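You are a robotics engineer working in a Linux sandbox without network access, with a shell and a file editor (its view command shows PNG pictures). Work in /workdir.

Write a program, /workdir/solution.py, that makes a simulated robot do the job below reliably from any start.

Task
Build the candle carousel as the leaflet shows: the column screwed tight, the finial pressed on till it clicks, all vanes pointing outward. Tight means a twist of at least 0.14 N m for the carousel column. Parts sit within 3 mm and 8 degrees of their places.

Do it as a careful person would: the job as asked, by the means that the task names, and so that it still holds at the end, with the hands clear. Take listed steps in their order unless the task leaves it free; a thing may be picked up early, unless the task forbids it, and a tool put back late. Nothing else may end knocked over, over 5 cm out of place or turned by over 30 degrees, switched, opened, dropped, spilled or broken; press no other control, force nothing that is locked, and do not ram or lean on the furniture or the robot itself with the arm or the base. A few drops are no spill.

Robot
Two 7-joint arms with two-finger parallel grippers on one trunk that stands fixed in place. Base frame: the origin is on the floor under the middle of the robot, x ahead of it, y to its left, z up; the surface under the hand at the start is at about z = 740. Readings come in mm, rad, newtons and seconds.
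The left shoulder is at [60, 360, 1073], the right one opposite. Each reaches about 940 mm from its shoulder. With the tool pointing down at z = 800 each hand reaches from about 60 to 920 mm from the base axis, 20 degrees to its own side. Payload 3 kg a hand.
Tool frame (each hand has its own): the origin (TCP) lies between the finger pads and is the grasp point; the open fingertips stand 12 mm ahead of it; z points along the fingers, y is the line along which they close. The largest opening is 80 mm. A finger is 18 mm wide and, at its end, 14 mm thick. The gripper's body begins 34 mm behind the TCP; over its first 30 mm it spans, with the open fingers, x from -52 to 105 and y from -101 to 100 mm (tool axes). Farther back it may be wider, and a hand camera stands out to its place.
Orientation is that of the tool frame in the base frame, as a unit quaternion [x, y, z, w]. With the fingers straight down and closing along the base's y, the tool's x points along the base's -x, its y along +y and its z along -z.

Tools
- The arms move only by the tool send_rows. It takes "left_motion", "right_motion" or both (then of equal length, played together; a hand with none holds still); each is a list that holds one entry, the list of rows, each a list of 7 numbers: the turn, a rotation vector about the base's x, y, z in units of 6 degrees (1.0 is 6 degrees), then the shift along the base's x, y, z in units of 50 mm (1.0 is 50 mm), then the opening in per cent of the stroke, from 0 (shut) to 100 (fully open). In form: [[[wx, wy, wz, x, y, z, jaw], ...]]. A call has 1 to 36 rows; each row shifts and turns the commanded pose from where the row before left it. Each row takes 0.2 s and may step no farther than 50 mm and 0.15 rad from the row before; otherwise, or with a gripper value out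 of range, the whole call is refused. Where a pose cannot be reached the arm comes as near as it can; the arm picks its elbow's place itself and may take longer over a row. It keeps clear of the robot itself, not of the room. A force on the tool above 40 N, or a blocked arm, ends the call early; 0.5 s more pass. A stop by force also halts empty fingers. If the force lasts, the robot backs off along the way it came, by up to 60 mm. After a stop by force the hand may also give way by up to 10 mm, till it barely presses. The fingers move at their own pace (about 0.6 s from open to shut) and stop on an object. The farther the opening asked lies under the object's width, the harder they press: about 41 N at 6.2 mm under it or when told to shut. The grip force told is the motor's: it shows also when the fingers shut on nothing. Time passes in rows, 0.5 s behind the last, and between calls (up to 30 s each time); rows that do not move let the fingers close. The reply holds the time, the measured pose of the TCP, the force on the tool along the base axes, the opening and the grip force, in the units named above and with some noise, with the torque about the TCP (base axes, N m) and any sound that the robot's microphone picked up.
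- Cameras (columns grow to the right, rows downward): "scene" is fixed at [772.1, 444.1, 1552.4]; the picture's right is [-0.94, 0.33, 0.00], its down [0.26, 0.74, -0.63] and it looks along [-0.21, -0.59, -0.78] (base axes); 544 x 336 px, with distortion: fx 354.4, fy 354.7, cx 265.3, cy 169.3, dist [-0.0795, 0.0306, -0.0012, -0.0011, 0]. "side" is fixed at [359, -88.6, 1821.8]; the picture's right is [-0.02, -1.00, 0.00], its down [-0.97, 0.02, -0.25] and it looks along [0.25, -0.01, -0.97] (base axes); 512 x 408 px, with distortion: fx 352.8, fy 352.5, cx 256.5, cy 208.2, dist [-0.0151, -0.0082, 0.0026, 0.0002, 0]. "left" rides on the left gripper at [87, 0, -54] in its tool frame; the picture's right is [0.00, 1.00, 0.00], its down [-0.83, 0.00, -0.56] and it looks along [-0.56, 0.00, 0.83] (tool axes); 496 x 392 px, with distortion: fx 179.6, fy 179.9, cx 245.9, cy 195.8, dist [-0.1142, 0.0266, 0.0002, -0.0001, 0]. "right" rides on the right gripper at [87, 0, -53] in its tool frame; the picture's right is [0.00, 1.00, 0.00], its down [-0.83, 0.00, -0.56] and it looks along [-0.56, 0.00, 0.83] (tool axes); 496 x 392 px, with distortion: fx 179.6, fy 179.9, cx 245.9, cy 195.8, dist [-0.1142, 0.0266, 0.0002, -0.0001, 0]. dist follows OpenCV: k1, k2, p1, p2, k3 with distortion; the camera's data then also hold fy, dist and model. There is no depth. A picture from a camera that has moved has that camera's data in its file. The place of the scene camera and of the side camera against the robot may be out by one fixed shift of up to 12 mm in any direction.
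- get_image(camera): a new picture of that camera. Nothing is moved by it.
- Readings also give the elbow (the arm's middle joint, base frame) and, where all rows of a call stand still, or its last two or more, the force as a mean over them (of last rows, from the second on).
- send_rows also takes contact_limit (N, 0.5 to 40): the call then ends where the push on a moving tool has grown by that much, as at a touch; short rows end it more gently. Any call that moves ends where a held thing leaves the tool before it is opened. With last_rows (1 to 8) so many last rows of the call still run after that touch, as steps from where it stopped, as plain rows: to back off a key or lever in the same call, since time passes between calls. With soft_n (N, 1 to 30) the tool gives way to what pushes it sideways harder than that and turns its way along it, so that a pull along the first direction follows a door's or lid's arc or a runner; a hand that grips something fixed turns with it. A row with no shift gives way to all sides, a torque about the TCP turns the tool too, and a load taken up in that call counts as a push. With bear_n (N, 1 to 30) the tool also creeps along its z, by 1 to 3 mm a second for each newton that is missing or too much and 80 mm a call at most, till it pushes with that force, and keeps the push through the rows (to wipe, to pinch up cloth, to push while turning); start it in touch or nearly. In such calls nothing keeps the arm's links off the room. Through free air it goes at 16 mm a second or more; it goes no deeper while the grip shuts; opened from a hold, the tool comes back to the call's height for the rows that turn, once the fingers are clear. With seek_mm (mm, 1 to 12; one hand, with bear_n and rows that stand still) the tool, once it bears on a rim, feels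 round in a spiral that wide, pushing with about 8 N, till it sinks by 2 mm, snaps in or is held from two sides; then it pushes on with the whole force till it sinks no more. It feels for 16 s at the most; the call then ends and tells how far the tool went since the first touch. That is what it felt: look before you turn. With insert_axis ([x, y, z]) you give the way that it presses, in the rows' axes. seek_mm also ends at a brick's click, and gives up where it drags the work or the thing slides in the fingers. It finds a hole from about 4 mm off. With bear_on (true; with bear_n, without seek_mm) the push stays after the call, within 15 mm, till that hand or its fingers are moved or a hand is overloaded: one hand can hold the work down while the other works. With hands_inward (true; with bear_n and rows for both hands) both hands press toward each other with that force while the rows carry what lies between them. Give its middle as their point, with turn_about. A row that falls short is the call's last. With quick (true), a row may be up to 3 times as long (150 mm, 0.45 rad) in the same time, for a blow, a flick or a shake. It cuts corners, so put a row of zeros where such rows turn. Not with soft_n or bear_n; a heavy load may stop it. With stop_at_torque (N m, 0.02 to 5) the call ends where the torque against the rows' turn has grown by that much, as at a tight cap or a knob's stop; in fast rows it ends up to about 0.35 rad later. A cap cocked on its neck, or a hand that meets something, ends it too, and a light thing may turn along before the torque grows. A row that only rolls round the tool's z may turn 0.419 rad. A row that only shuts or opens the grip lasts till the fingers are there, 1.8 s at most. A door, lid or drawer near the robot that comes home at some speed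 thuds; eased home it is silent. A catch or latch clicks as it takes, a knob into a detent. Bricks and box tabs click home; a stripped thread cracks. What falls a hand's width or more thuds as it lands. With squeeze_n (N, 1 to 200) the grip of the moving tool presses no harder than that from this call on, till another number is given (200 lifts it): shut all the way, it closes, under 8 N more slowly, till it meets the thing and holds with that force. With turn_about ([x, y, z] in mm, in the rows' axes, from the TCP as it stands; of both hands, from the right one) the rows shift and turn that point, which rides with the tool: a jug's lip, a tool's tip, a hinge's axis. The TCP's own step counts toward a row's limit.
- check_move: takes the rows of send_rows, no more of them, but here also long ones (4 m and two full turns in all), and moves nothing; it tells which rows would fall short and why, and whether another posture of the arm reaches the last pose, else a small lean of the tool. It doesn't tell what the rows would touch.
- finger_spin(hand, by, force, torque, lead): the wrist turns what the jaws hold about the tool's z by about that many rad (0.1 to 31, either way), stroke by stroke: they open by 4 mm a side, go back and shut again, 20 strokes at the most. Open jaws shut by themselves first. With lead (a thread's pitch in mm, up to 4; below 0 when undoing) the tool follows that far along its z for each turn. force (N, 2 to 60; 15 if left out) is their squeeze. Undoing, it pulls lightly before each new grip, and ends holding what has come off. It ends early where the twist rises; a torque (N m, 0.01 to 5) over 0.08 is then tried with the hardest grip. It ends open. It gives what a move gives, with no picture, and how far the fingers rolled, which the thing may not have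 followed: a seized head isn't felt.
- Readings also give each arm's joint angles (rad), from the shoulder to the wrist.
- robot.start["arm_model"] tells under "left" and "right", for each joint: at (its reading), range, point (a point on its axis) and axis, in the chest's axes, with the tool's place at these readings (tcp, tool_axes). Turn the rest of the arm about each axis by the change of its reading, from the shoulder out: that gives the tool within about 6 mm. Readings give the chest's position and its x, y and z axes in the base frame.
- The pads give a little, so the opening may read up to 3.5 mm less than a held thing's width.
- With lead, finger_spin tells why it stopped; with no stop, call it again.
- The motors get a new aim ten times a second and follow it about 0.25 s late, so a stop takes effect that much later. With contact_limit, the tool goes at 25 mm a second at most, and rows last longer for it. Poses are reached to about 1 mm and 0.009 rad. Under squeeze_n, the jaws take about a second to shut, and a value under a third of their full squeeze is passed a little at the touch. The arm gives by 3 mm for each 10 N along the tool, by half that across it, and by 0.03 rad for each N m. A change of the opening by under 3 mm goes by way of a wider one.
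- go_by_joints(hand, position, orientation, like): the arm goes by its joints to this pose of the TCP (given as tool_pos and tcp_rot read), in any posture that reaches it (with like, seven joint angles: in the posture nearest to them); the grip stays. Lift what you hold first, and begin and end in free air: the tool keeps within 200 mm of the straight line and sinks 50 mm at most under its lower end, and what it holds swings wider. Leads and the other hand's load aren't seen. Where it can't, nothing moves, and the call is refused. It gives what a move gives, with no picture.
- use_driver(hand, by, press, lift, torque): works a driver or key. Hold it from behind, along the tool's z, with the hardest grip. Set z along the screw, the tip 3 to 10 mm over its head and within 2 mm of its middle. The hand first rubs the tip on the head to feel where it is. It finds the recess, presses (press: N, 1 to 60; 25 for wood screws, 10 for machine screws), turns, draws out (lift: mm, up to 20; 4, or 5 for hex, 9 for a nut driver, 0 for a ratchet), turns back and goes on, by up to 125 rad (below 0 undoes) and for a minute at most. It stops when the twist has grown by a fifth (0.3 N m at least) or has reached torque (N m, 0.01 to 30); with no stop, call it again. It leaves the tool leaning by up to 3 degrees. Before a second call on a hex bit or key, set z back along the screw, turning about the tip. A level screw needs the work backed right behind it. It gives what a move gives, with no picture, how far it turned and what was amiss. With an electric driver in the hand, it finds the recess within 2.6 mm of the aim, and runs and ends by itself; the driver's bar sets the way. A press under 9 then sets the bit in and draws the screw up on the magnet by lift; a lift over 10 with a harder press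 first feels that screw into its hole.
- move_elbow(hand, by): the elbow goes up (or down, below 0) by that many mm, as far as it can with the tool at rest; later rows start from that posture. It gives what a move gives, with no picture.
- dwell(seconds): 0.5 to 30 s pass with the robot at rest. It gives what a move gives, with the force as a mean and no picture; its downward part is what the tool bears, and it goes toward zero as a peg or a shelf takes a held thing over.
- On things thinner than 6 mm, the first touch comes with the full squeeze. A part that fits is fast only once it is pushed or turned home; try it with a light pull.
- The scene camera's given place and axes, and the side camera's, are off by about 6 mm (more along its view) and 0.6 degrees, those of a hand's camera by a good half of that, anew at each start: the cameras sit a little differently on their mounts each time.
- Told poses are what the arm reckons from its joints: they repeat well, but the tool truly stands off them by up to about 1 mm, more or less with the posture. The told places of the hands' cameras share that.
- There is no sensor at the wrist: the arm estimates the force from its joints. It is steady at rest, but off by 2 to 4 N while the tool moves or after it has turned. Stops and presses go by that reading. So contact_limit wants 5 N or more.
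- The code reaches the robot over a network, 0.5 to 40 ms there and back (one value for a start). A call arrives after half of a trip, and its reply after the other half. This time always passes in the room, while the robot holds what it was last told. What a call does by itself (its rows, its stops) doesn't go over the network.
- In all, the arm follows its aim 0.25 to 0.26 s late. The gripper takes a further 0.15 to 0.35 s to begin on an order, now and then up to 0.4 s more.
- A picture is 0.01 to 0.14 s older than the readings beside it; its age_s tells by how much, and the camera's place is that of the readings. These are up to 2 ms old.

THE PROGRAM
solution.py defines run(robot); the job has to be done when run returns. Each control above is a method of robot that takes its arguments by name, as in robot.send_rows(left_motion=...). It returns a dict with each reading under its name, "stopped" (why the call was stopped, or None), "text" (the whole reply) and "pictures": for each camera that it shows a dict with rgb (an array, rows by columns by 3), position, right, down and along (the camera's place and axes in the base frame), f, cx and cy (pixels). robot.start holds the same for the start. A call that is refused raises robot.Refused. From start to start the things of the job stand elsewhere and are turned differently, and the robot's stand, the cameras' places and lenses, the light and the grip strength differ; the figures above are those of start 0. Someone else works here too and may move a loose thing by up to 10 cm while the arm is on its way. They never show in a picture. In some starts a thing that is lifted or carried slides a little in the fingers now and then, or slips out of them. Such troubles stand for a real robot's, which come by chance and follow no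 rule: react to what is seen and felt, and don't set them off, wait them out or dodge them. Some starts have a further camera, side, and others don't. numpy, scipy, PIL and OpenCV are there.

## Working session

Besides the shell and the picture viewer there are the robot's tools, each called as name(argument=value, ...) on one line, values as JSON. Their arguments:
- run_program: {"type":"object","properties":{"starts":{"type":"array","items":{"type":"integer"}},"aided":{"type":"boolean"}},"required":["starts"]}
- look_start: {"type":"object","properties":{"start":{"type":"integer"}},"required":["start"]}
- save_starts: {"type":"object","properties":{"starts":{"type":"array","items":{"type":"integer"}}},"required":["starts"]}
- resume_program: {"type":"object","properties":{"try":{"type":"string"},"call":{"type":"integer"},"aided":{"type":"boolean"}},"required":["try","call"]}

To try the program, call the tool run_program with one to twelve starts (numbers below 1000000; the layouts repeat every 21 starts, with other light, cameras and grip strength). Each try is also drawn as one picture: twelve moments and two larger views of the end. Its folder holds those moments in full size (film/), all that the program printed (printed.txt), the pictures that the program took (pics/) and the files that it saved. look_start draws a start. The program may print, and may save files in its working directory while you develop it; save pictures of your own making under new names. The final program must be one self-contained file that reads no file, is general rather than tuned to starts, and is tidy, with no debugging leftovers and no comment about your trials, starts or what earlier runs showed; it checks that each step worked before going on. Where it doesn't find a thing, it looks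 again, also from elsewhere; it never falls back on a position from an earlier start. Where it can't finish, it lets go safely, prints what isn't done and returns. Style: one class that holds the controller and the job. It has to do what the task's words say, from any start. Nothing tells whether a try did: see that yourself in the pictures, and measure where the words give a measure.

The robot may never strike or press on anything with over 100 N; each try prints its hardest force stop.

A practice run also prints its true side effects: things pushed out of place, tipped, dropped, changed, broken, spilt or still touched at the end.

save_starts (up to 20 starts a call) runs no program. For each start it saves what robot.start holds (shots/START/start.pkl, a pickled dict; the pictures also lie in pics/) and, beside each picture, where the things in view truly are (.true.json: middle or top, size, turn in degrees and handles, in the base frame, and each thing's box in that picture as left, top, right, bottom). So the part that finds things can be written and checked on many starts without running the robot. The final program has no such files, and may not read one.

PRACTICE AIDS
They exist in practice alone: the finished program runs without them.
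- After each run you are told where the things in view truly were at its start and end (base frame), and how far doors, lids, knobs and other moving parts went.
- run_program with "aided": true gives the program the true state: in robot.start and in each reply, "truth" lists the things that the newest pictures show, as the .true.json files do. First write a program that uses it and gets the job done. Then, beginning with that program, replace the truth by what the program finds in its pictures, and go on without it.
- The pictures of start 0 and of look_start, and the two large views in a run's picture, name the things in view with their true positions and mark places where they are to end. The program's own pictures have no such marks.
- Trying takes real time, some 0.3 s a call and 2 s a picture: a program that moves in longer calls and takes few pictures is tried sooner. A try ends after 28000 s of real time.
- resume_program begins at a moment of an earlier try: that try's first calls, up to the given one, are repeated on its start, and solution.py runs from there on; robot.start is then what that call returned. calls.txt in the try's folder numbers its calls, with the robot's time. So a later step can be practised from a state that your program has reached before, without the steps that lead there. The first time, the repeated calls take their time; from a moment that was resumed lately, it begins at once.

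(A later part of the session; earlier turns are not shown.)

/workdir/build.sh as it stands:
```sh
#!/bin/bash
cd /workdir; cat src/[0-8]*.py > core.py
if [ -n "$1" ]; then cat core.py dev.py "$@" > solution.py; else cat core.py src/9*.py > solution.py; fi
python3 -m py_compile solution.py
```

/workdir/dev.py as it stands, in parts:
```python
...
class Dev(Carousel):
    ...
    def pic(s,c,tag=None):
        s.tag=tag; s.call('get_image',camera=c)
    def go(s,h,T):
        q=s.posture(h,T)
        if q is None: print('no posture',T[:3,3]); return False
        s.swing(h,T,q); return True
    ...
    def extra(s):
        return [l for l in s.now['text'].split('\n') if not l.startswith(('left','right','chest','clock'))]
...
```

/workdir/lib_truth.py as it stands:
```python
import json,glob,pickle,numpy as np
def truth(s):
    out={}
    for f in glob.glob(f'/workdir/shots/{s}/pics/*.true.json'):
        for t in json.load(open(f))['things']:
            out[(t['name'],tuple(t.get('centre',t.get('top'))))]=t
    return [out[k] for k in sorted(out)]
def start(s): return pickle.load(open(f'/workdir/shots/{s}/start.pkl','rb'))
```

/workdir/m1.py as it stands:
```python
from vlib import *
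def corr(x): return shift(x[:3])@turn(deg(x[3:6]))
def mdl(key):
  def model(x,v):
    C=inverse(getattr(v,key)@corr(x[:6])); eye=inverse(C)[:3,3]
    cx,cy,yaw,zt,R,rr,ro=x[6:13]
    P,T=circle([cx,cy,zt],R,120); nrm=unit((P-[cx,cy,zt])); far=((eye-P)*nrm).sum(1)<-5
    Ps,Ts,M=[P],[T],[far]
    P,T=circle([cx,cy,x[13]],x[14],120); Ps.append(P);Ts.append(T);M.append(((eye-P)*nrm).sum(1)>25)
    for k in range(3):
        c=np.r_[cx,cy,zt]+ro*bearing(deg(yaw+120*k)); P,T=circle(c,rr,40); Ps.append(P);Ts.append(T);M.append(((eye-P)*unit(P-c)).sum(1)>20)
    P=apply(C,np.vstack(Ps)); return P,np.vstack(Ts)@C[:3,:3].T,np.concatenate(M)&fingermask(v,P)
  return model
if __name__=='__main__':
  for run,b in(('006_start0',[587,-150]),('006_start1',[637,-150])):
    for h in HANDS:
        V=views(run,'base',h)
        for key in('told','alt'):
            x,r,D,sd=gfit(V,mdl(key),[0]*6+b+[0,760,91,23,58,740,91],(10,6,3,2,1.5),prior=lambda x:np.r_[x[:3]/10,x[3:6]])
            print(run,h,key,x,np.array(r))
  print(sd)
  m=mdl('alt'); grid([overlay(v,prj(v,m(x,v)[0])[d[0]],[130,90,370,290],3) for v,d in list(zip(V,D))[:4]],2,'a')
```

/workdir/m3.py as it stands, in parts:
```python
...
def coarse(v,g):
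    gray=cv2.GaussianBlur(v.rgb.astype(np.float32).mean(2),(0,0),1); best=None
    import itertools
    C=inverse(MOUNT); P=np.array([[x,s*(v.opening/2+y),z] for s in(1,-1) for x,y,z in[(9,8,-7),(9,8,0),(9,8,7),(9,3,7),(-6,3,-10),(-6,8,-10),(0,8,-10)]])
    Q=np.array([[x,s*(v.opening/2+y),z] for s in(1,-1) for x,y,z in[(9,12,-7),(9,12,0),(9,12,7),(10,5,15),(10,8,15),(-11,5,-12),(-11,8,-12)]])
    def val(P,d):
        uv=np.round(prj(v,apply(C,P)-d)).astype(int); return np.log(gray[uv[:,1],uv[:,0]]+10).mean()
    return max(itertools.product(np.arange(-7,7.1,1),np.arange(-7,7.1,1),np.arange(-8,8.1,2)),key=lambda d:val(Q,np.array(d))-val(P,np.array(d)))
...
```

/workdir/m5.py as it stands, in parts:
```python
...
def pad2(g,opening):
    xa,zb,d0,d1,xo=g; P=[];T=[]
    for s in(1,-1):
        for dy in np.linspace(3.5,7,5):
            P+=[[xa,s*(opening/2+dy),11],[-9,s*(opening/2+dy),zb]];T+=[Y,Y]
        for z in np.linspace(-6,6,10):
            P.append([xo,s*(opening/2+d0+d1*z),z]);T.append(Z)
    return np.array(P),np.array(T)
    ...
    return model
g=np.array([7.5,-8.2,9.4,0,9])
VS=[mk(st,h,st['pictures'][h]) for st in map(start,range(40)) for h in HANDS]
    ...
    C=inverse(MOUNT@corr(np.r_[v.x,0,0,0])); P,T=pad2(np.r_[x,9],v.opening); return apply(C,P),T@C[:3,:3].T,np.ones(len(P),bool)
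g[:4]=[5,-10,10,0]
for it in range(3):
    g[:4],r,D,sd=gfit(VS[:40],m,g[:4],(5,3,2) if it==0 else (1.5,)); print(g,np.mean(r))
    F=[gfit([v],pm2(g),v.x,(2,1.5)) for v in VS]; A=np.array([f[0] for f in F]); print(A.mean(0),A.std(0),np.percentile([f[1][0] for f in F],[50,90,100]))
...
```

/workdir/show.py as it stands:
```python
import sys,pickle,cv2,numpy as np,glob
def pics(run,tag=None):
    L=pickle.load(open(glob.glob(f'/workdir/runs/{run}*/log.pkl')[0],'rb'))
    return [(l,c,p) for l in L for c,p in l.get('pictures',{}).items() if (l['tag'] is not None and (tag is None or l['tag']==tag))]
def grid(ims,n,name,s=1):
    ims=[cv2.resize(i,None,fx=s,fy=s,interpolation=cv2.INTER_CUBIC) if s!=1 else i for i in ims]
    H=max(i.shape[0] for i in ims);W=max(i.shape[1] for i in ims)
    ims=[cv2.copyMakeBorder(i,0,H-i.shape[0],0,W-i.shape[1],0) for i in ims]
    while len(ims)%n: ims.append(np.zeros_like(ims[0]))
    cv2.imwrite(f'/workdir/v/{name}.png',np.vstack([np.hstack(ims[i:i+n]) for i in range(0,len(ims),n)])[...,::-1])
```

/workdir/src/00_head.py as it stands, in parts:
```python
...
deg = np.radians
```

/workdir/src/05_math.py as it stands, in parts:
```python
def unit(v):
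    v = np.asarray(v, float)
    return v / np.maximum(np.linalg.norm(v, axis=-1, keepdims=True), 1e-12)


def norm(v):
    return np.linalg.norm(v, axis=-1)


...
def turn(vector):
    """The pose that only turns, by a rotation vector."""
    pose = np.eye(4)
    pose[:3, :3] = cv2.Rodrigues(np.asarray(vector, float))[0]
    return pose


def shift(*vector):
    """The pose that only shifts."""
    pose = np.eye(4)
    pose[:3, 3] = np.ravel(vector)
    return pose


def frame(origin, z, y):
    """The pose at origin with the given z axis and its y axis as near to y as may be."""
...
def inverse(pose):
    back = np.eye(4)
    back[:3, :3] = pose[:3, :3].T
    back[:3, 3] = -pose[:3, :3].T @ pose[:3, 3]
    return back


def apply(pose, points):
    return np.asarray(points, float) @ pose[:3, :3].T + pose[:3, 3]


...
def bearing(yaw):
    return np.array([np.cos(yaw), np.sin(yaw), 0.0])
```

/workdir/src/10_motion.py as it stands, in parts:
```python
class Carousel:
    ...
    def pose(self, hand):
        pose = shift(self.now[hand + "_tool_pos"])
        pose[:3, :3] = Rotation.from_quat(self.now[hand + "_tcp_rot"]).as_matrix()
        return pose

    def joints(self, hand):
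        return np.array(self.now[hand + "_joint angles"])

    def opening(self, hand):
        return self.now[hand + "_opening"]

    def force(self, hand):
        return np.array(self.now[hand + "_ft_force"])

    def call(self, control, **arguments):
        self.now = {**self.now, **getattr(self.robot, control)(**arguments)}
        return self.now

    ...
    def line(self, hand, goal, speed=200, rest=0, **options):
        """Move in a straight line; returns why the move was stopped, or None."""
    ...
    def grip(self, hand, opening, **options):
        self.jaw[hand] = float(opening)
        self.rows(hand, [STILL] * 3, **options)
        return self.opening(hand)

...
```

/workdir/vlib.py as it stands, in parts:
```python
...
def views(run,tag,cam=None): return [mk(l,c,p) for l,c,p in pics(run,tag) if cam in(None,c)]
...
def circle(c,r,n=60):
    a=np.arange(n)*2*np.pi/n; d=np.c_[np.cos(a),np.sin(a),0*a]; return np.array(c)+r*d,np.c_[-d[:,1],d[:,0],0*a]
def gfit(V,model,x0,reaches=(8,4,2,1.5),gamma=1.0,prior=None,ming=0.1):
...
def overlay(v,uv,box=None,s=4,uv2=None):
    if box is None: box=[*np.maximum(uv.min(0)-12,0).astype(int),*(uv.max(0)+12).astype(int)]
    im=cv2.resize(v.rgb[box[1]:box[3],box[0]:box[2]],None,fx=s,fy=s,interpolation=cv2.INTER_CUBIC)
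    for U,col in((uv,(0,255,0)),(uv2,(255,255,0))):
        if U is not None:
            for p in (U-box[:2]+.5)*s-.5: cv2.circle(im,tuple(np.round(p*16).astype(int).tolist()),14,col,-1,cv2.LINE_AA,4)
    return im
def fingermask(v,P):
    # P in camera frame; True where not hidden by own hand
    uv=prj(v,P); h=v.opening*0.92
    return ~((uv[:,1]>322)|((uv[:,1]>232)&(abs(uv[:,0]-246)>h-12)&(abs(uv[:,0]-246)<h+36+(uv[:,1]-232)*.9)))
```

View /workdir/v/a.png

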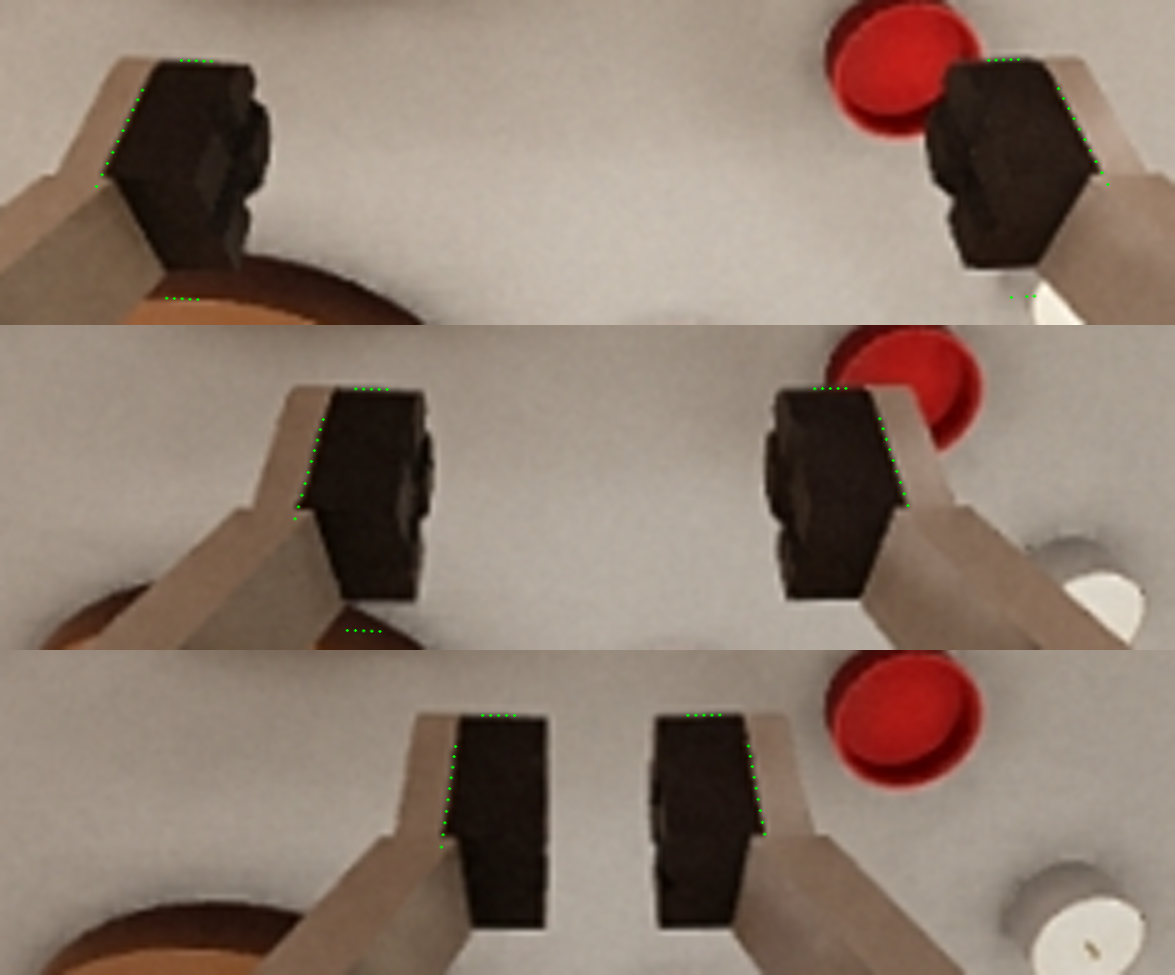

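```bash
cd /workdir; sed -i 's/np.linspace(-6,6,10)/np.linspace(-3,7,10)/; s/g=np.array(\[7.5,-8.2,9.4,0,9\])/g=np.array([8.2,-5,9.3,0,9])/; s/g\[:4\]=\[5,-10,10,0\]/pass/; s/(5,3,2) if it==0 else (1.5,)/(2,1.5)/' m5.py
python3 - <<'E'
s=open('/workdir/m3.py').read()
s=s.replace("[(9,8,-7),(9,8,0),(9,8,7),(9,3,7),(-6,3,-10),(-6,8,-10),(0,8,-10)]","[(9,7.5,-3),(9,7.5,2),(9,7.5,8),(9,3,8),(-6,3,-4.5),(-6,7,-4.5),(0,7,-4.5)]").replace("[(9,12,-7),(9,12,0),(9,12,7),(10,5,15),(10,8,15),(-11,5,-12),(-11,8,-12)]","[(9,11,-3),(9,11,2),(9,11,8),(9,4,13),(9,7,13),(-10,4,-6.5),(-10,7,-6.5)]")
open('/workdir/m3.py','w').write(s)
E
python3 m5.py
cat > m6.py <<'E'
from vlib import *
V=views('006_start1','hub','right'); grid([v.rgb[110:270,165:325] for v in V[:3]]+[views('005','hub_at')[0].rgb[170:330,165:325],views('005','vane_at')[0].rgb[170:330,165:325],views('005','vane_own')[0].rgb[170:330,165:325]],3,'a',3.2)
E
python3 m6.py
```

```text
[-0.34 -0.2   0.28]
[ 7.03 -5.25  9.33 -0.01  9.  ] 0.49675
[-0.47  0.25  0.17] [2.18 2.11 3.89] [0.12 0.26 0.34]
[ 7.29 -5.06  9.25  0.    9.  ] 0.38075000000000003
[-0.47  0.18  0.43] [2.17 2.1  3.88] [0.12 0.26 0.39]
[ 7.29 -5.07  9.21  0.01  9.  ] 0.36174999999999996
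[-0.47  0.21  0.48] [2.17 2.1  3.88] [0.14 0.28 0.44]
[[-0.34 -0.33  0.5 ]
 [-2.06  3.39  2.11]
 [ 1.76 -1.48  2.32]
 [-2.1   3.46 -0.32]]
006_start0 left [-0.42 -0.42  0.26  7.29 -5.13  9.33 -0.  ] [0.19 0.1  0.13] [0.02 0.05 0.15 0.02 0.07 0.05 0.01]
006_start0 right [-2.11  3.34  1.89  7.29 -5.06  9.32 -0.  ] [0.17 0.11 0.05] [0.02 0.04 0.14 0.02 0.06 0.05 0.01]
006_start1 left [ 1.77 -1.49  2.35  7.29 -5.02  9.21 -0.  ] [0.07 0.07 0.07] [0.02 0.05 0.13 0.02 0.06 0.04 0.01]
006_start1 right [-2.12  3.39 -0.63  7.29 -5.1   9.36  0.  ] [0.05 0.07 0.05] [0.02 0.04 0.14 0.02 0.06 0.05 0.01]
```

View /workdir/v/a.png

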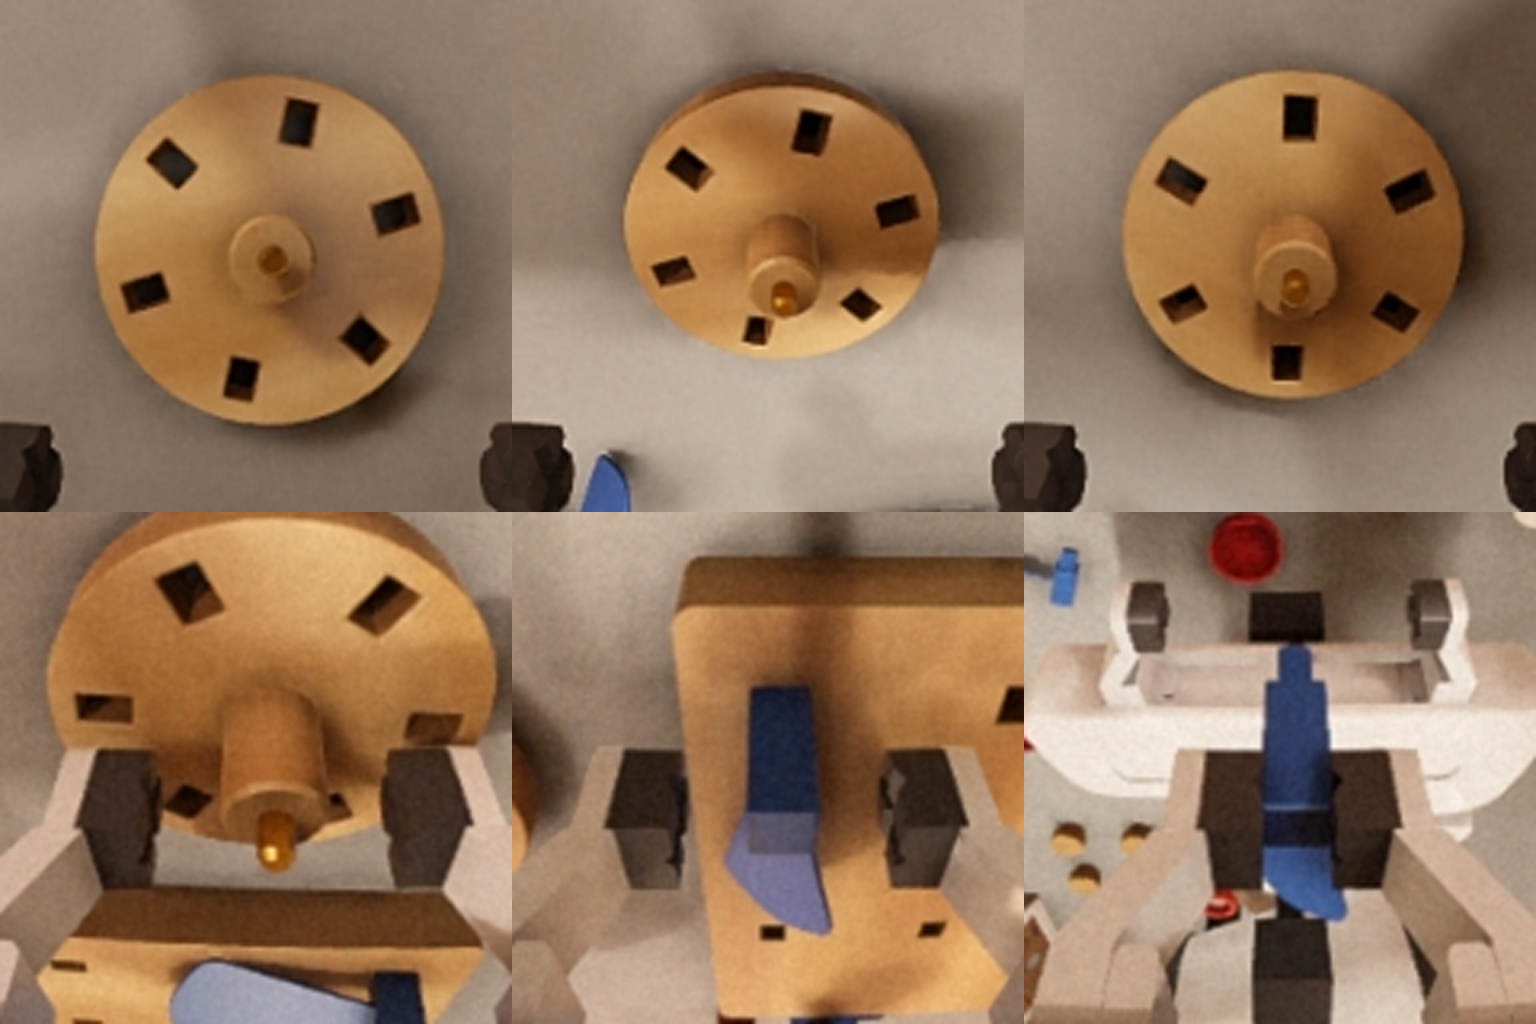

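```bash
cd /workdir
cat > m7.py <<'E'
from m3 import *
CAL0={'left':[-0.42-.3,-0.42-.25,0.26,-.17,.22,-.31],'right':[-2.11-.55,3.34-.35,1.9,-.23,.35,.05]}
def topo(V,step=2.0):
    h=ConvexHull(V); out=[]
    for i,(s,nb) in enumerate(zip(h.simplices,h.neighbors)):
        for k,j in enumerate(nb):
            if j>i and h.equations[i,:3]@h.equations[j,:3]<.9999:
                a,b=np.delete(s,k); n=max(1,int(norm(V[a]-V[b])/step))
                out+=[(a,b,(m+.5)/n,i,j) for m in range(n)]
    return np.array(out),h.equations
def hits(planes,eye,P,grow=0):
    d=P-eye; a=planes[:,:3]@eye+planes[:,3]-grow; b=d@planes[:,:3].T
    t=-a/np.where(abs(b)<1e-9,1e-9,b)
    return np.where(b<0,t,-np.inf).max(1)<np.where(b>=0,t,np.inf).min(1)
def box(x,y,z): return np.array(list(itertools.product(x,y,z)),float)
def vane(g):
    a,b,h1,h2,c,d,hb,ang,t,r0,xa,wa,xb,wb,xc,wc,xd,wd,xe,we=g
    o=np.array([(a-1,r0),(xa,wa),(xb,wb),(xc,wc),(xd,wd),(xe,we)])
    B=np.array([[x,s*w,u*t/2] for x,w in o for s in(1,-1) for u in(1,-1)])
    return [box([-a,a],[-b,b],[h1,h2]),box([-c,c],[-d,d],[0,h1]),apply(shift(0,0,hb)@turn(X*deg(ang)),B)]
g0=np.array([7,6,11,40,4.5,3.3,22,35,3,4,50,15.3,54,15.8,58,15,66,9.5,68,7.])
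def mk_model(shape,g0,place):
    TP=[topo(V) for V in shape(g0)]
    def model(x,v):
        S=shape(x[6:6+len(g0)]); C=place(x,v); 
        P=[];T=[];M=[]
        full=not getattr(v,'fast',0)
        for k,(V,(tp,eq)) in enumerate(zip(S,TP)):
            a,b=V[tp[:,0].astype(int)],V[tp[:,1].astype(int)]; p=a+(b-a)*tp[:,2:3]; P.append(p);T.append(unit(b-a))
            eye=inverse(C)[:3,3]; f=eq[:,:3]@eye+eq[:,3]>0; m=f[tp[:,3].astype(int)]!=f[tp[:,4].astype(int)]
            for j,(_,e2) in enumerate(TP):
                if j!=k: m[m]&=~hits(e2,eye,p[m],.7)
            M.append(m)
        P=apply(C,np.vstack(P)); M=np.concatenate(M)
        return P,np.vstack(T)@C[:3,:3].T,M&v.ok(P)
    return model
def rtool(v):
    T=shift(v.log['right_tool_pos']); T[:3,:3]=Rotation.from_quat(v.log['right_tcp_rot']).as_matrix(); return T
def prep(V):
    for i,v in enumerate(V):
        v.i=i; v.C=inverse(v.alt@corr(np.array(CAL0['left'])))@rtool(v)
        def ok(P,v=v):
            Q=apply(inverse(v.C),P); eye=inverse(v.C)[:3,3]; o=v.log['right_opening']/2
            return ~np.any([hits(ConvexHull(box([-10.5,10.5],[s*o,s*(o+16)],[-30,13])).equations,eye,Q,.8) for s in(1,-1)],0)
        v.ok=ok
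if __name__=='__main__':
    V=views('005','vane','left'); prep(V); n=len(g0)
    nom=shift(0,0,43)@turn(Y*np.pi)
    place=lambda x,v: shift(x[6+n+3*v.i:9+n+3*v.i])@v.C@nom@corr(x[:6])
    for sg in(1,-1):
        g=g0.copy(); g[7]*=sg; x=np.r_[0,0,0,0,-4,0,g,np.zeros(24)]
        for reach,k in(((8,5,3),30),((2,1.5),.3),((1.5,1.5),.1)):
            m=mk_model(vane,x[6:6+n],place)
            x,r,D,sd=gfit(V,m,x,reach,prior=lambda x:np.r_[x[6+n:]*1.5,(x[6:6+n]-g)*k,(x[9]-40)*10,(x[[16,18,20]]-g[[10,12,14]])*3],ming=.15)
        print(x[:6],x[6:6+n],np.array(r))
        if np.mean(r)<.3: grid([overlay(v,prj(v,m(x,v)[0])[d[0]],[95,85,325,185],3.3) for v,d in list(zip(V,D))],2,'a'); print(x[6+n:].reshape(-1,3).T)
E
time python3 m7.py
```

```text
[-0.65  0.34  1.76  0.55  4.86  0.09] [ 6.64  5.65 11.85 40.    4.79  3.45 23.59 35.03  1.83  3.64 50.   14.68 54.01 15.49 58.04 14.69 63.45  8.2  66.65  2.62] [0.1  0.22 0.1  0.09 0.11 0.1  0.11 0.32]
[[-0.21 -0.19  0.05  0.11 -0.11  0.12 -0.03 -0.11]
 [ 0.14  0.13  0.25  0.06 -0.08 -0.25 -0.1  -0.14]
 [-0.07  0.13  0.2   0.05 -0.11  0.08 -0.04 -0.26]]
[-0.39  0.36  1.8   0.27  3.69  2.24] [  6.54   5.58  11.92  40.     4.76   3.59  23.32 -56.46   8.18   0.85  50.    15.3   53.99   9.12  58.     8.18  66.     9.5   64.88   2.71] [0.29 0.47 0.17 0.21 0.28 0.2  0.6  0.47]
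real	0m10.791s
user	0m14.103s
sys	0m0.168s
```

View /workdir/v/a.png

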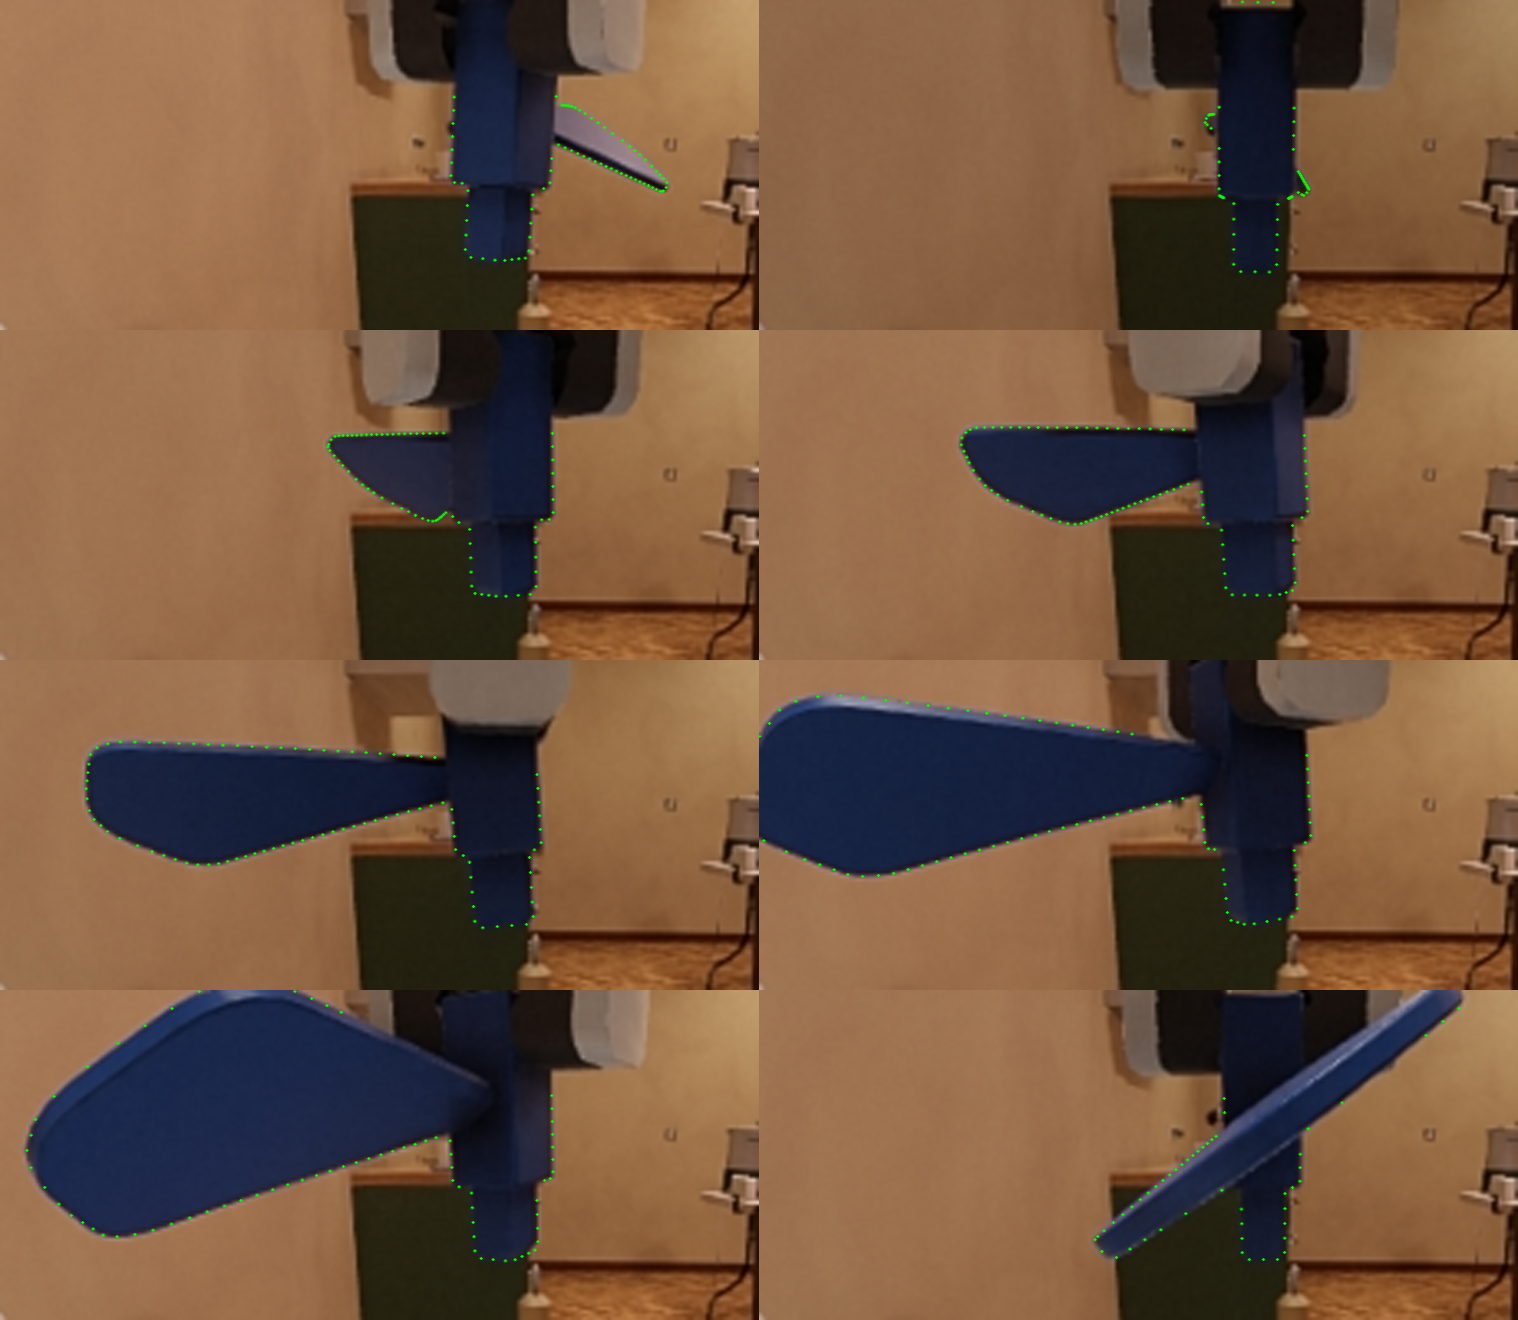

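```bash
cd /workdir
cat > m8.py <<'E'
from m7 import *
def lathe(prof,n=40):
    a=np.arange(n)*2*np.pi/n
    return np.array([[r*np.cos(t),r*np.sin(t),z] for r,z in prof for t in a])
def fitheld(tag,shape,g,ztcp,fixed,box,k1=.5):
    V=views('005',tag,'left'); prep(V); g=np.array(g,float); n=len(g)
    nom=shift(0,0,ztcp)@turn(Y*np.pi); place=lambda x,v: v.C@nom@corr(np.r_[x[:5],0])
    x=np.r_[np.zeros(6),g]
    for reach,k in(((6,4,3),10),((2,2,1.5),k1),((1.5,1.5),.3)):
        m=mk_model(shape,x[6:],place)
        x,r,D,sd=gfit(V,m,x,reach,prior=lambda x:np.r_[(x[6:]-g)*k,(x[6:]-g)[fixed]*20,x[:3]*.5],ming=.1)
    print(tag,x[:5],x[6:],np.array(r)); return overlay(V[0],prj(V[0],m(x,V[0])[0])[D[0][0]],box,3.6)
ims=[fitheld('finial',lambda g:[lathe([(g[0],0),(g[0],g[1])]),lathe([(g[0],g[1]),(g[2],g[3]),(g[4],g[5]),(g[6],g[7]),(g[8],g[9])])],[9,10,10.5,13,10,21,7,28,1,37],28,[2,9],[205,55,295,175]),
 fitheld('hub',lambda g:[lathe([(g[0],0),(g[0],g[1])]),lathe([(g[2],g[1]),(g[2],g[3])]),lathe([(g[4],g[3]),(g[4],g[5])])],[42,14,9,36,3,44],38,[0,5],[165,65,335,185]),
 fitheld('column',lambda g:[lathe([(g[0],0),(g[1],g[2]),(g[3],g[4]),(g[5],g[6])]),lathe([(g[7],g[6]),(g[7],g[8])]),lathe([(g[7],g[8]),(g[9],g[10]),(g[9],g[11]),(g[12],g[13])]),lathe([(g[14],g[13]),(g[14],141)])],[18,19,6,17,16,12,23,11,84,14,87,114,7,119,2.5],115,[1],[205,15,295,245])]
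grid([np.hstack([cv2.copyMakeBorder(i,0,830-i.shape[0],0,0,0) for i in ims])],1,'a')
CAL1={'right':[-2.4,2.5,-0.5,-.5,.17,0]}
for run,cal,c,yaw in(('006_start1',CAL1['right'],[398,-229],-73),('006_start0',CAL0['right'],[535,-353],-155)):
    V=views(run,'hub')
    def m(x,v):
        C=inverse(v.alt@corr(np.array(cal)))@shift(x[8+3*v.i:11+3*v.i]); eye=inverse(C)[:3,3]; c=np.r_[x[:2],x[3]]
        P,T=circle(c,x[4],80); M=((eye-P)*unit(P-c)).sum(1)<-3; Ps,Ts,Ms=[P],[T],[M]
        for k in range(6):
            e=bearing(deg(x[2]+60*k)); t=np.cross(Z,e); u=np.linspace(-.6,.6,5)[:,None]
            for s in(1,-1):
                Ps+=[c+e*(x[5]+s*x[6])+u*t*x[7],c+e*x[5]+u*e*x[6]+s*t*x[7]]; Ts+=[np.tile(t,(5,1)),np.tile(e,(5,1))]; Ms+=[np.ones(5,bool)]*2
        P=np.vstack(Ps); M=np.concatenate(Ms)&~hits(ConvexHull(lathe([(10,0),(10,31)],12)+c).equations,eye,P); P=apply(C,P)
        return P,np.vstack(Ts)@C[:3,:3].T,M&fingermask(v,P)
    for i,v in enumerate(V): v.i=i
    x,r,D,sd=gfit(V,m,c+[yaw,754,42,32,5.3,3.8]+[0]*15,(3,2,1.5,1.5),prior=lambda x:x[8:]*3); print(x[:8],np.array(r),x[8:])
E
time python3 m8.py
```

```text
finial [ 0.86 -0.16 -1.41 -0.83 -0.65] [ 8.84  9.67 10.5  12.63  9.55 20.99  6.93 27.58  0.56 37.  ] [0.22 0.16]
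hub [-1.03  0.02 -0.76  0.16 -0.29] [42.   13.23  8.84 35.58  1.73 44.  ] [0.15 0.2 ]
column [-0.17  1.07 -1.49  0.61  0.02] [ 18.7   19.     7.4   16.79  14.76  11.21  22.36  10.8   82.12  13.68  85.06 112.82   7.   119.     2.74] [0.28 0.27]
[ 397.67 -228.57  -72.62  753.74   42.58   31.95    5.4     3.89] [0.1  0.06 0.08 0.08 0.1 ] [ 0.02  0.14 -0.05 -0.09 -0.2  -0.03 -0.02 -0.13 -0.    0.05 -0.04 -0.01  0.04  0.23  0.09]
[ 534.3  -353.18 -154.72  753.47   42.88   32.15    5.36    3.85] [0.1  0.07 0.08 0.09 0.08] [-0.09 -0.06  0.03  0.04  0.15 -0.06 -0.09  0.   -0.02 -0.1  -0.11 -0.09  0.23  0.01  0.14]
real	0m6.440s
user	0m6.396s
sys	0m0.148s
```

View /workdir/v/a.png

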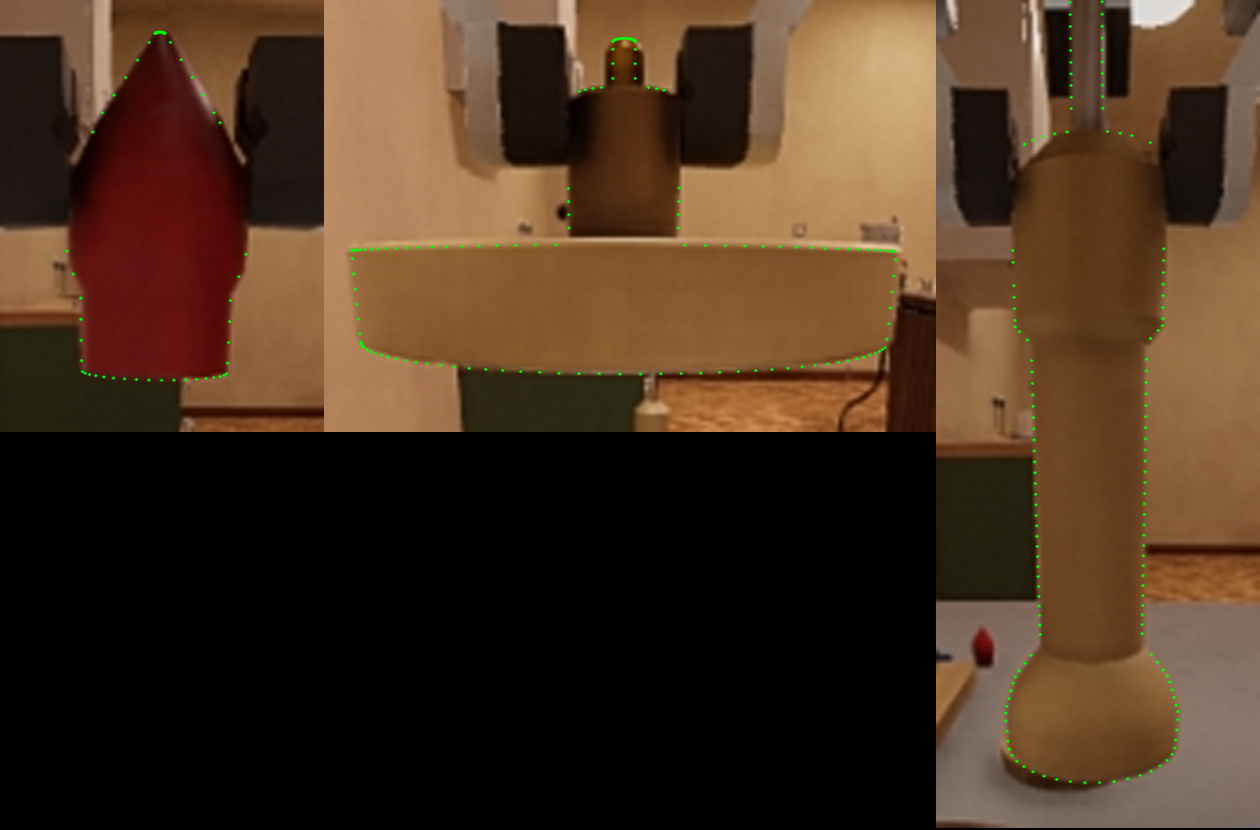

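```bash
cd /workdir
cat > e4.py <<'E'
def experiment(s):
    h='right'; B=np.array([586.5,-150.4,0]); D=fingers_down
    def rep(tag,name=None):
        print(tag,'tcp',s.pose(h)[:3,3],'F',s.force(h),'tq',s.now[h+'_wrist_torque'],'op',s.opening(h),s.now['stopped'],s.extra())
    def tr(*names):
        s.pic('right','own'); s.pic('left','side')
        print('   ',[(t['name'][-6:],t['centre'],t['yaw'],t['tilt']) for t in s.now['truth'] if t['name'] in names and norm(np.array(t['centre'][:2])-B[:2])<130])
    def settle(g):
        for i in range(4):
            e=g[:3,3]-s.pose(h)[:3,3]
            if norm(e[:2])<.3: break
            s.line(h,shift(e*[.8,.8,0])@s.aim[h])
    def pick(p,op,yaw=0,sq=20):
        s.jaw[h]=op; s.line(h,shift(0,0,1030-s.aim[h][2,3])@s.aim[h]); s.line(h,D([p[0],p[1],1030],yaw)); s.line(h,D([p[0],p[1],p[2]+30],yaw)); s.line(h,D(p,yaw),60); settle(D(p,yaw))
        s.grip(h,0,squeeze_n=sq); s.line(h,shift(0,0,20)@s.aim[h],50); s.line(h,D([p[0],p[1],1030],yaw))
    def above(p,yaw=0):
        s.line(h,D([p[0],p[1],1030],yaw)); s.line(h,D([p[0],p[1],p[2]+15],yaw)); s.line(h,D(p,yaw),40); settle(D(p,yaw))
    def push(d,lim=6,sp=15): s.line(h,shift(0,0,-d)@s.aim[h],sp,contact_limit=lim)
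    def free(op): s.grip(h,op); s.line(h,shift(0,0,50)@s.aim[h],100)
    RL=frame([560,90,800],[0,-1,-.15],[1,0,0]); 
    if RL[2,0]<0: RL=RL@turn(Z*np.pi)
    s.go('left',D([450,300,1050])); s.go('left',shift(0,80,120)@RL); s.line('left',shift(0,30,90)@RL)
    pick([542.5,-10.3,756.5],62); rep('holder'); above(B+[57.8,0,782]); push(12); rep('holder in'); tr('tealight holder'); free(54); tr('tealight holder')
    pick([446.5,-75.3,760],56); rep('light'); above(B+[57.8,0,795]); push(20); rep('light in'); tr('tall tealight'); free(50); tr('tall tealight','tealight holder')
    pick([488.5,-501.2,840],45,sq=40); rep('column'); above(B+[0,0,880]); tr('carousel column'); push(20); rep('col touch'); tr('carousel column')
    for i in range(3):
        s.call('finger_spin',hand=h,by=12,force=20,torque=0.2,lead=1.25); s.aim[h]=s.pose(h); s.jaw[h]=s.opening(h); rep('spin'); tr('carousel column','carousel base')
        if 'twist' in ' '.join(s.extra()): break
    free(50); s.line(h,shift(0,0,1030-s.aim[h][2,3])@s.aim[h]); print(s.joints(h)); s.go(h,D(B+[0,0,1030]))
    pick([534.3,-353.2,771],36); rep('hub'); above(B+[0,0,763+141+31+4]); tr('vane hub'); push(35); rep('hub on'); tr('vane hub'); free(36); tr('vane hub')
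    s.line('left',shift(0,20,170)@RL)
    pick([613.6,-530.1,760],40,sq=40); rep('finial'); above(B+[0,0,763+119+44+20+5]); tr('red finial'); push(20); rep('finial touch'); tr('red finial','vane hub')
E
./build.sh e4.py
```

```text
(no output)
```

run_program(starts=[0], aided=true)

```text
start 0: the program ran to its end; ended at 143 s after 132 calls; force stops 2, the hardest at 56 N; side effects: carousel finial is still touched; picture: runs/007_start0/film.png
truly, at the start (base frame, mm): carousel base middle [587.0, -150.0, 758.0], turned -90.0 degrees; tealight holder middle [584.0, 177.0, 746.0], turned -104.0 degrees; tall tealight middle [466.0, 112.0, 749.0], turned -79.0 degrees; tealight holder middle [728.0, 150.0, 746.0], turned -91.0 degrees; tall tealight middle [447.0, -75.0, 749.0], turned -30.0 degrees; tealight holder middle [543.0, -10.0, 746.0], turned -67.0 degrees; tall tealight middle [371.0, -49.0, 749.0], turned -135.0 degrees; vane hub middle [535.0, -353.0, 762.0], turned -155.0 degrees; blue vane middle [644.0, -344.0, 765.0], turned -94.0 degrees; blue vane middle [716.0, -209.0, 751.0], turned 69.0 degrees; blue vane middle [688.0, 0.0, 751.0], turned -19.0 degrees; blue vane middle [658.0, -487.0, 769.0], turned 98.0 degrees; blue vane middle [435.0, -218.0, 751.0], turned 75.0 degrees; blue vane middle [793.0, -457.0, 751.0], turned -150.0 degrees; carousel column middle [489.0, -501.0, 811.0], turned -19.0 degrees; red finial middle [614.0, -530.0, 758.0], turned 167.0 degrees
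truly, at the end (base frame, mm): carousel base middle [587.0, -150.0, 758.0], turned -90.0 degrees; tealight holder middle [584.0, 177.0, 746.0], turned -104.0 degrees; tall tealight middle [466.0, 112.0, 749.0], turned -79.0 degrees; tealight holder middle [728.0, 150.0, 746.0], turned -91.0 degrees; tall tealight middle [607.0, -135.0, 773.0], turned -26.0 degrees; tealight holder middle [547.0, -437.0, 746.0], turned -128.0 degrees; tall tealight middle [371.0, -49.0, 749.0], turned -135.0 degrees; vane hub middle [570.0, -155.0, 798.0], turned -155.0 degrees; blue vane middle [644.0, -344.0, 765.0], turned -94.0 degrees; blue vane middle [716.0, -209.0, 751.0], turned 69.0 degrees; blue vane middle [688.0, 0.0, 751.0], turned -19.0 degrees; blue vane middle [658.0, -487.0, 769.0], turned 98.0 degrees; blue vane middle [435.0, -218.0, 751.0], turned 75.0 degrees; blue vane middle [793.0, -457.0, 751.0], turned -150.0 degrees; carousel column middle [318.0, -553.0, 756.0], turned -147.0 degrees; red finial middle [588.0, -150.0, 927.0], turned 166.0 degrees
n row 7 (right hand): the force on the tool changed by as much as was asked; the commanded pose now lies on the row's line, as far along as the tool got ["stopped in row 7 (right hand): the force on the tool changed by as much as was asked; the commanded pose now lies on the row's line, as far along as the tool got"]
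    [('alight', [610.0, -136.0, 778.0], -27.0, 16)]
    [('alight', [607.0, -135.0, 773.0], -26.0, 0), ('holder', [647.0, -150.0, 816.0], -66.0, 0)]
column tcp [ 487.7 -501.4 1029.5] F [-0.7 -0.3 -0.1] tq [0.05, -0.21, -0.03] op 1.0 None ['stops so far: 2, the hardest at 56 N']
    []
col touch tcp [ 586.8 -150.5  858.4] F [-0.1 -1.8  0.8] tq [0.21, 0.04, -0.12] op 1.0 None ['stops so far: 2, the hardest at 56 N']
    []
spin tcp [ 586.8 -150.5  858.4] F [ 0.6 -1.6 -0.1] tq [0.19, 0.13, -0.15] op 1.0 the jaws are shut, and hold nothing ['stops so far: 2, the hardest at 56 N', 'fingers rolled: 0.0', 'strokes: 0', 'stopped: the jaws are shut, and hold nothing']
    [('l base', [587.0, -150.0, 758.0], -90.0, 0)]
spin tcp [ 586.8 -150.5  858.4] F [ 0.4 -1.8 -0.2] tq [0.23, 0.11, -0.13] op 1.0 the jaws are shut, and hold nothing ['stops so far: 2, the hardest at 56 N', 'fingers rolled: 0.0', 'strokes: 0', 'stopped: the jaws are shut, and hold nothing']
    [('l base', [587.0, -150.0, 758.0], -90.0, 0)]
spin tcp [ 586.8 -150.5  858.4] F [ 0.3 -1.5 -0.5] tq [0.19, 0.12, -0.15] op 1.0 the jaws are shut, and hold nothing ['stops so far: 2, the hardest at 56 N', 'fingers rolled: 0.0', 'strokes: 0', 'stopped: the jaws are shut, and hold nothing']
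    [('l base', [587.0, -150.0, 758.0], -90.0, 0)]
[ 0.07  0.1   0.31  2.06 -0.04  0.99  0.4 ]
hub tcp [ 534.5 -353.4 1029.5] F [ 0.6 -0.6 -2. ] tq [0.04, -0.09, -0.02] op 17.4 None ['stops so far: 2, the hardest at 56 N']
    [('ne hub', [586.0, -151.0, 930.0], -155.0, 0)]
hub on tcp [ 586.3 -150.5  903.5] F [ 0.7 -1.3 -1.1] tq [0.21, 0.09, 0.26] op 17.4 None ['stops so far: 2, the hardest at 56 N']
    [('ne hub', [587.0, -151.0, 895.0], -155.0, 0)]
    [('ne hub', [570.0, -155.0, 798.0], -155.0, 19)]
finial tcp [ 613.8 -529.9 1029.5] F [ 0.1  0.6 -1.1] tq [-0.18, 0.06, 0.12] op 19.4 None ['stops so far: 2, the hardest at 56 N']
    [('finial', [588.0, -150.0, 948.0], 166.0, 0)]
finial touch tcp [ 587.1 -150.4  930.6] F [-0.3  0.6 -1.2] tq [0.04, 0.07, -0.09] op 19.4 None ['stops so far: 2, the hardest at 56 N']
    [('ne hub', [570.0, -155.0, 798.0], -155.0, 19), ('finial', [588.0, -150.0, 927.0], 166.0, 0)]
```

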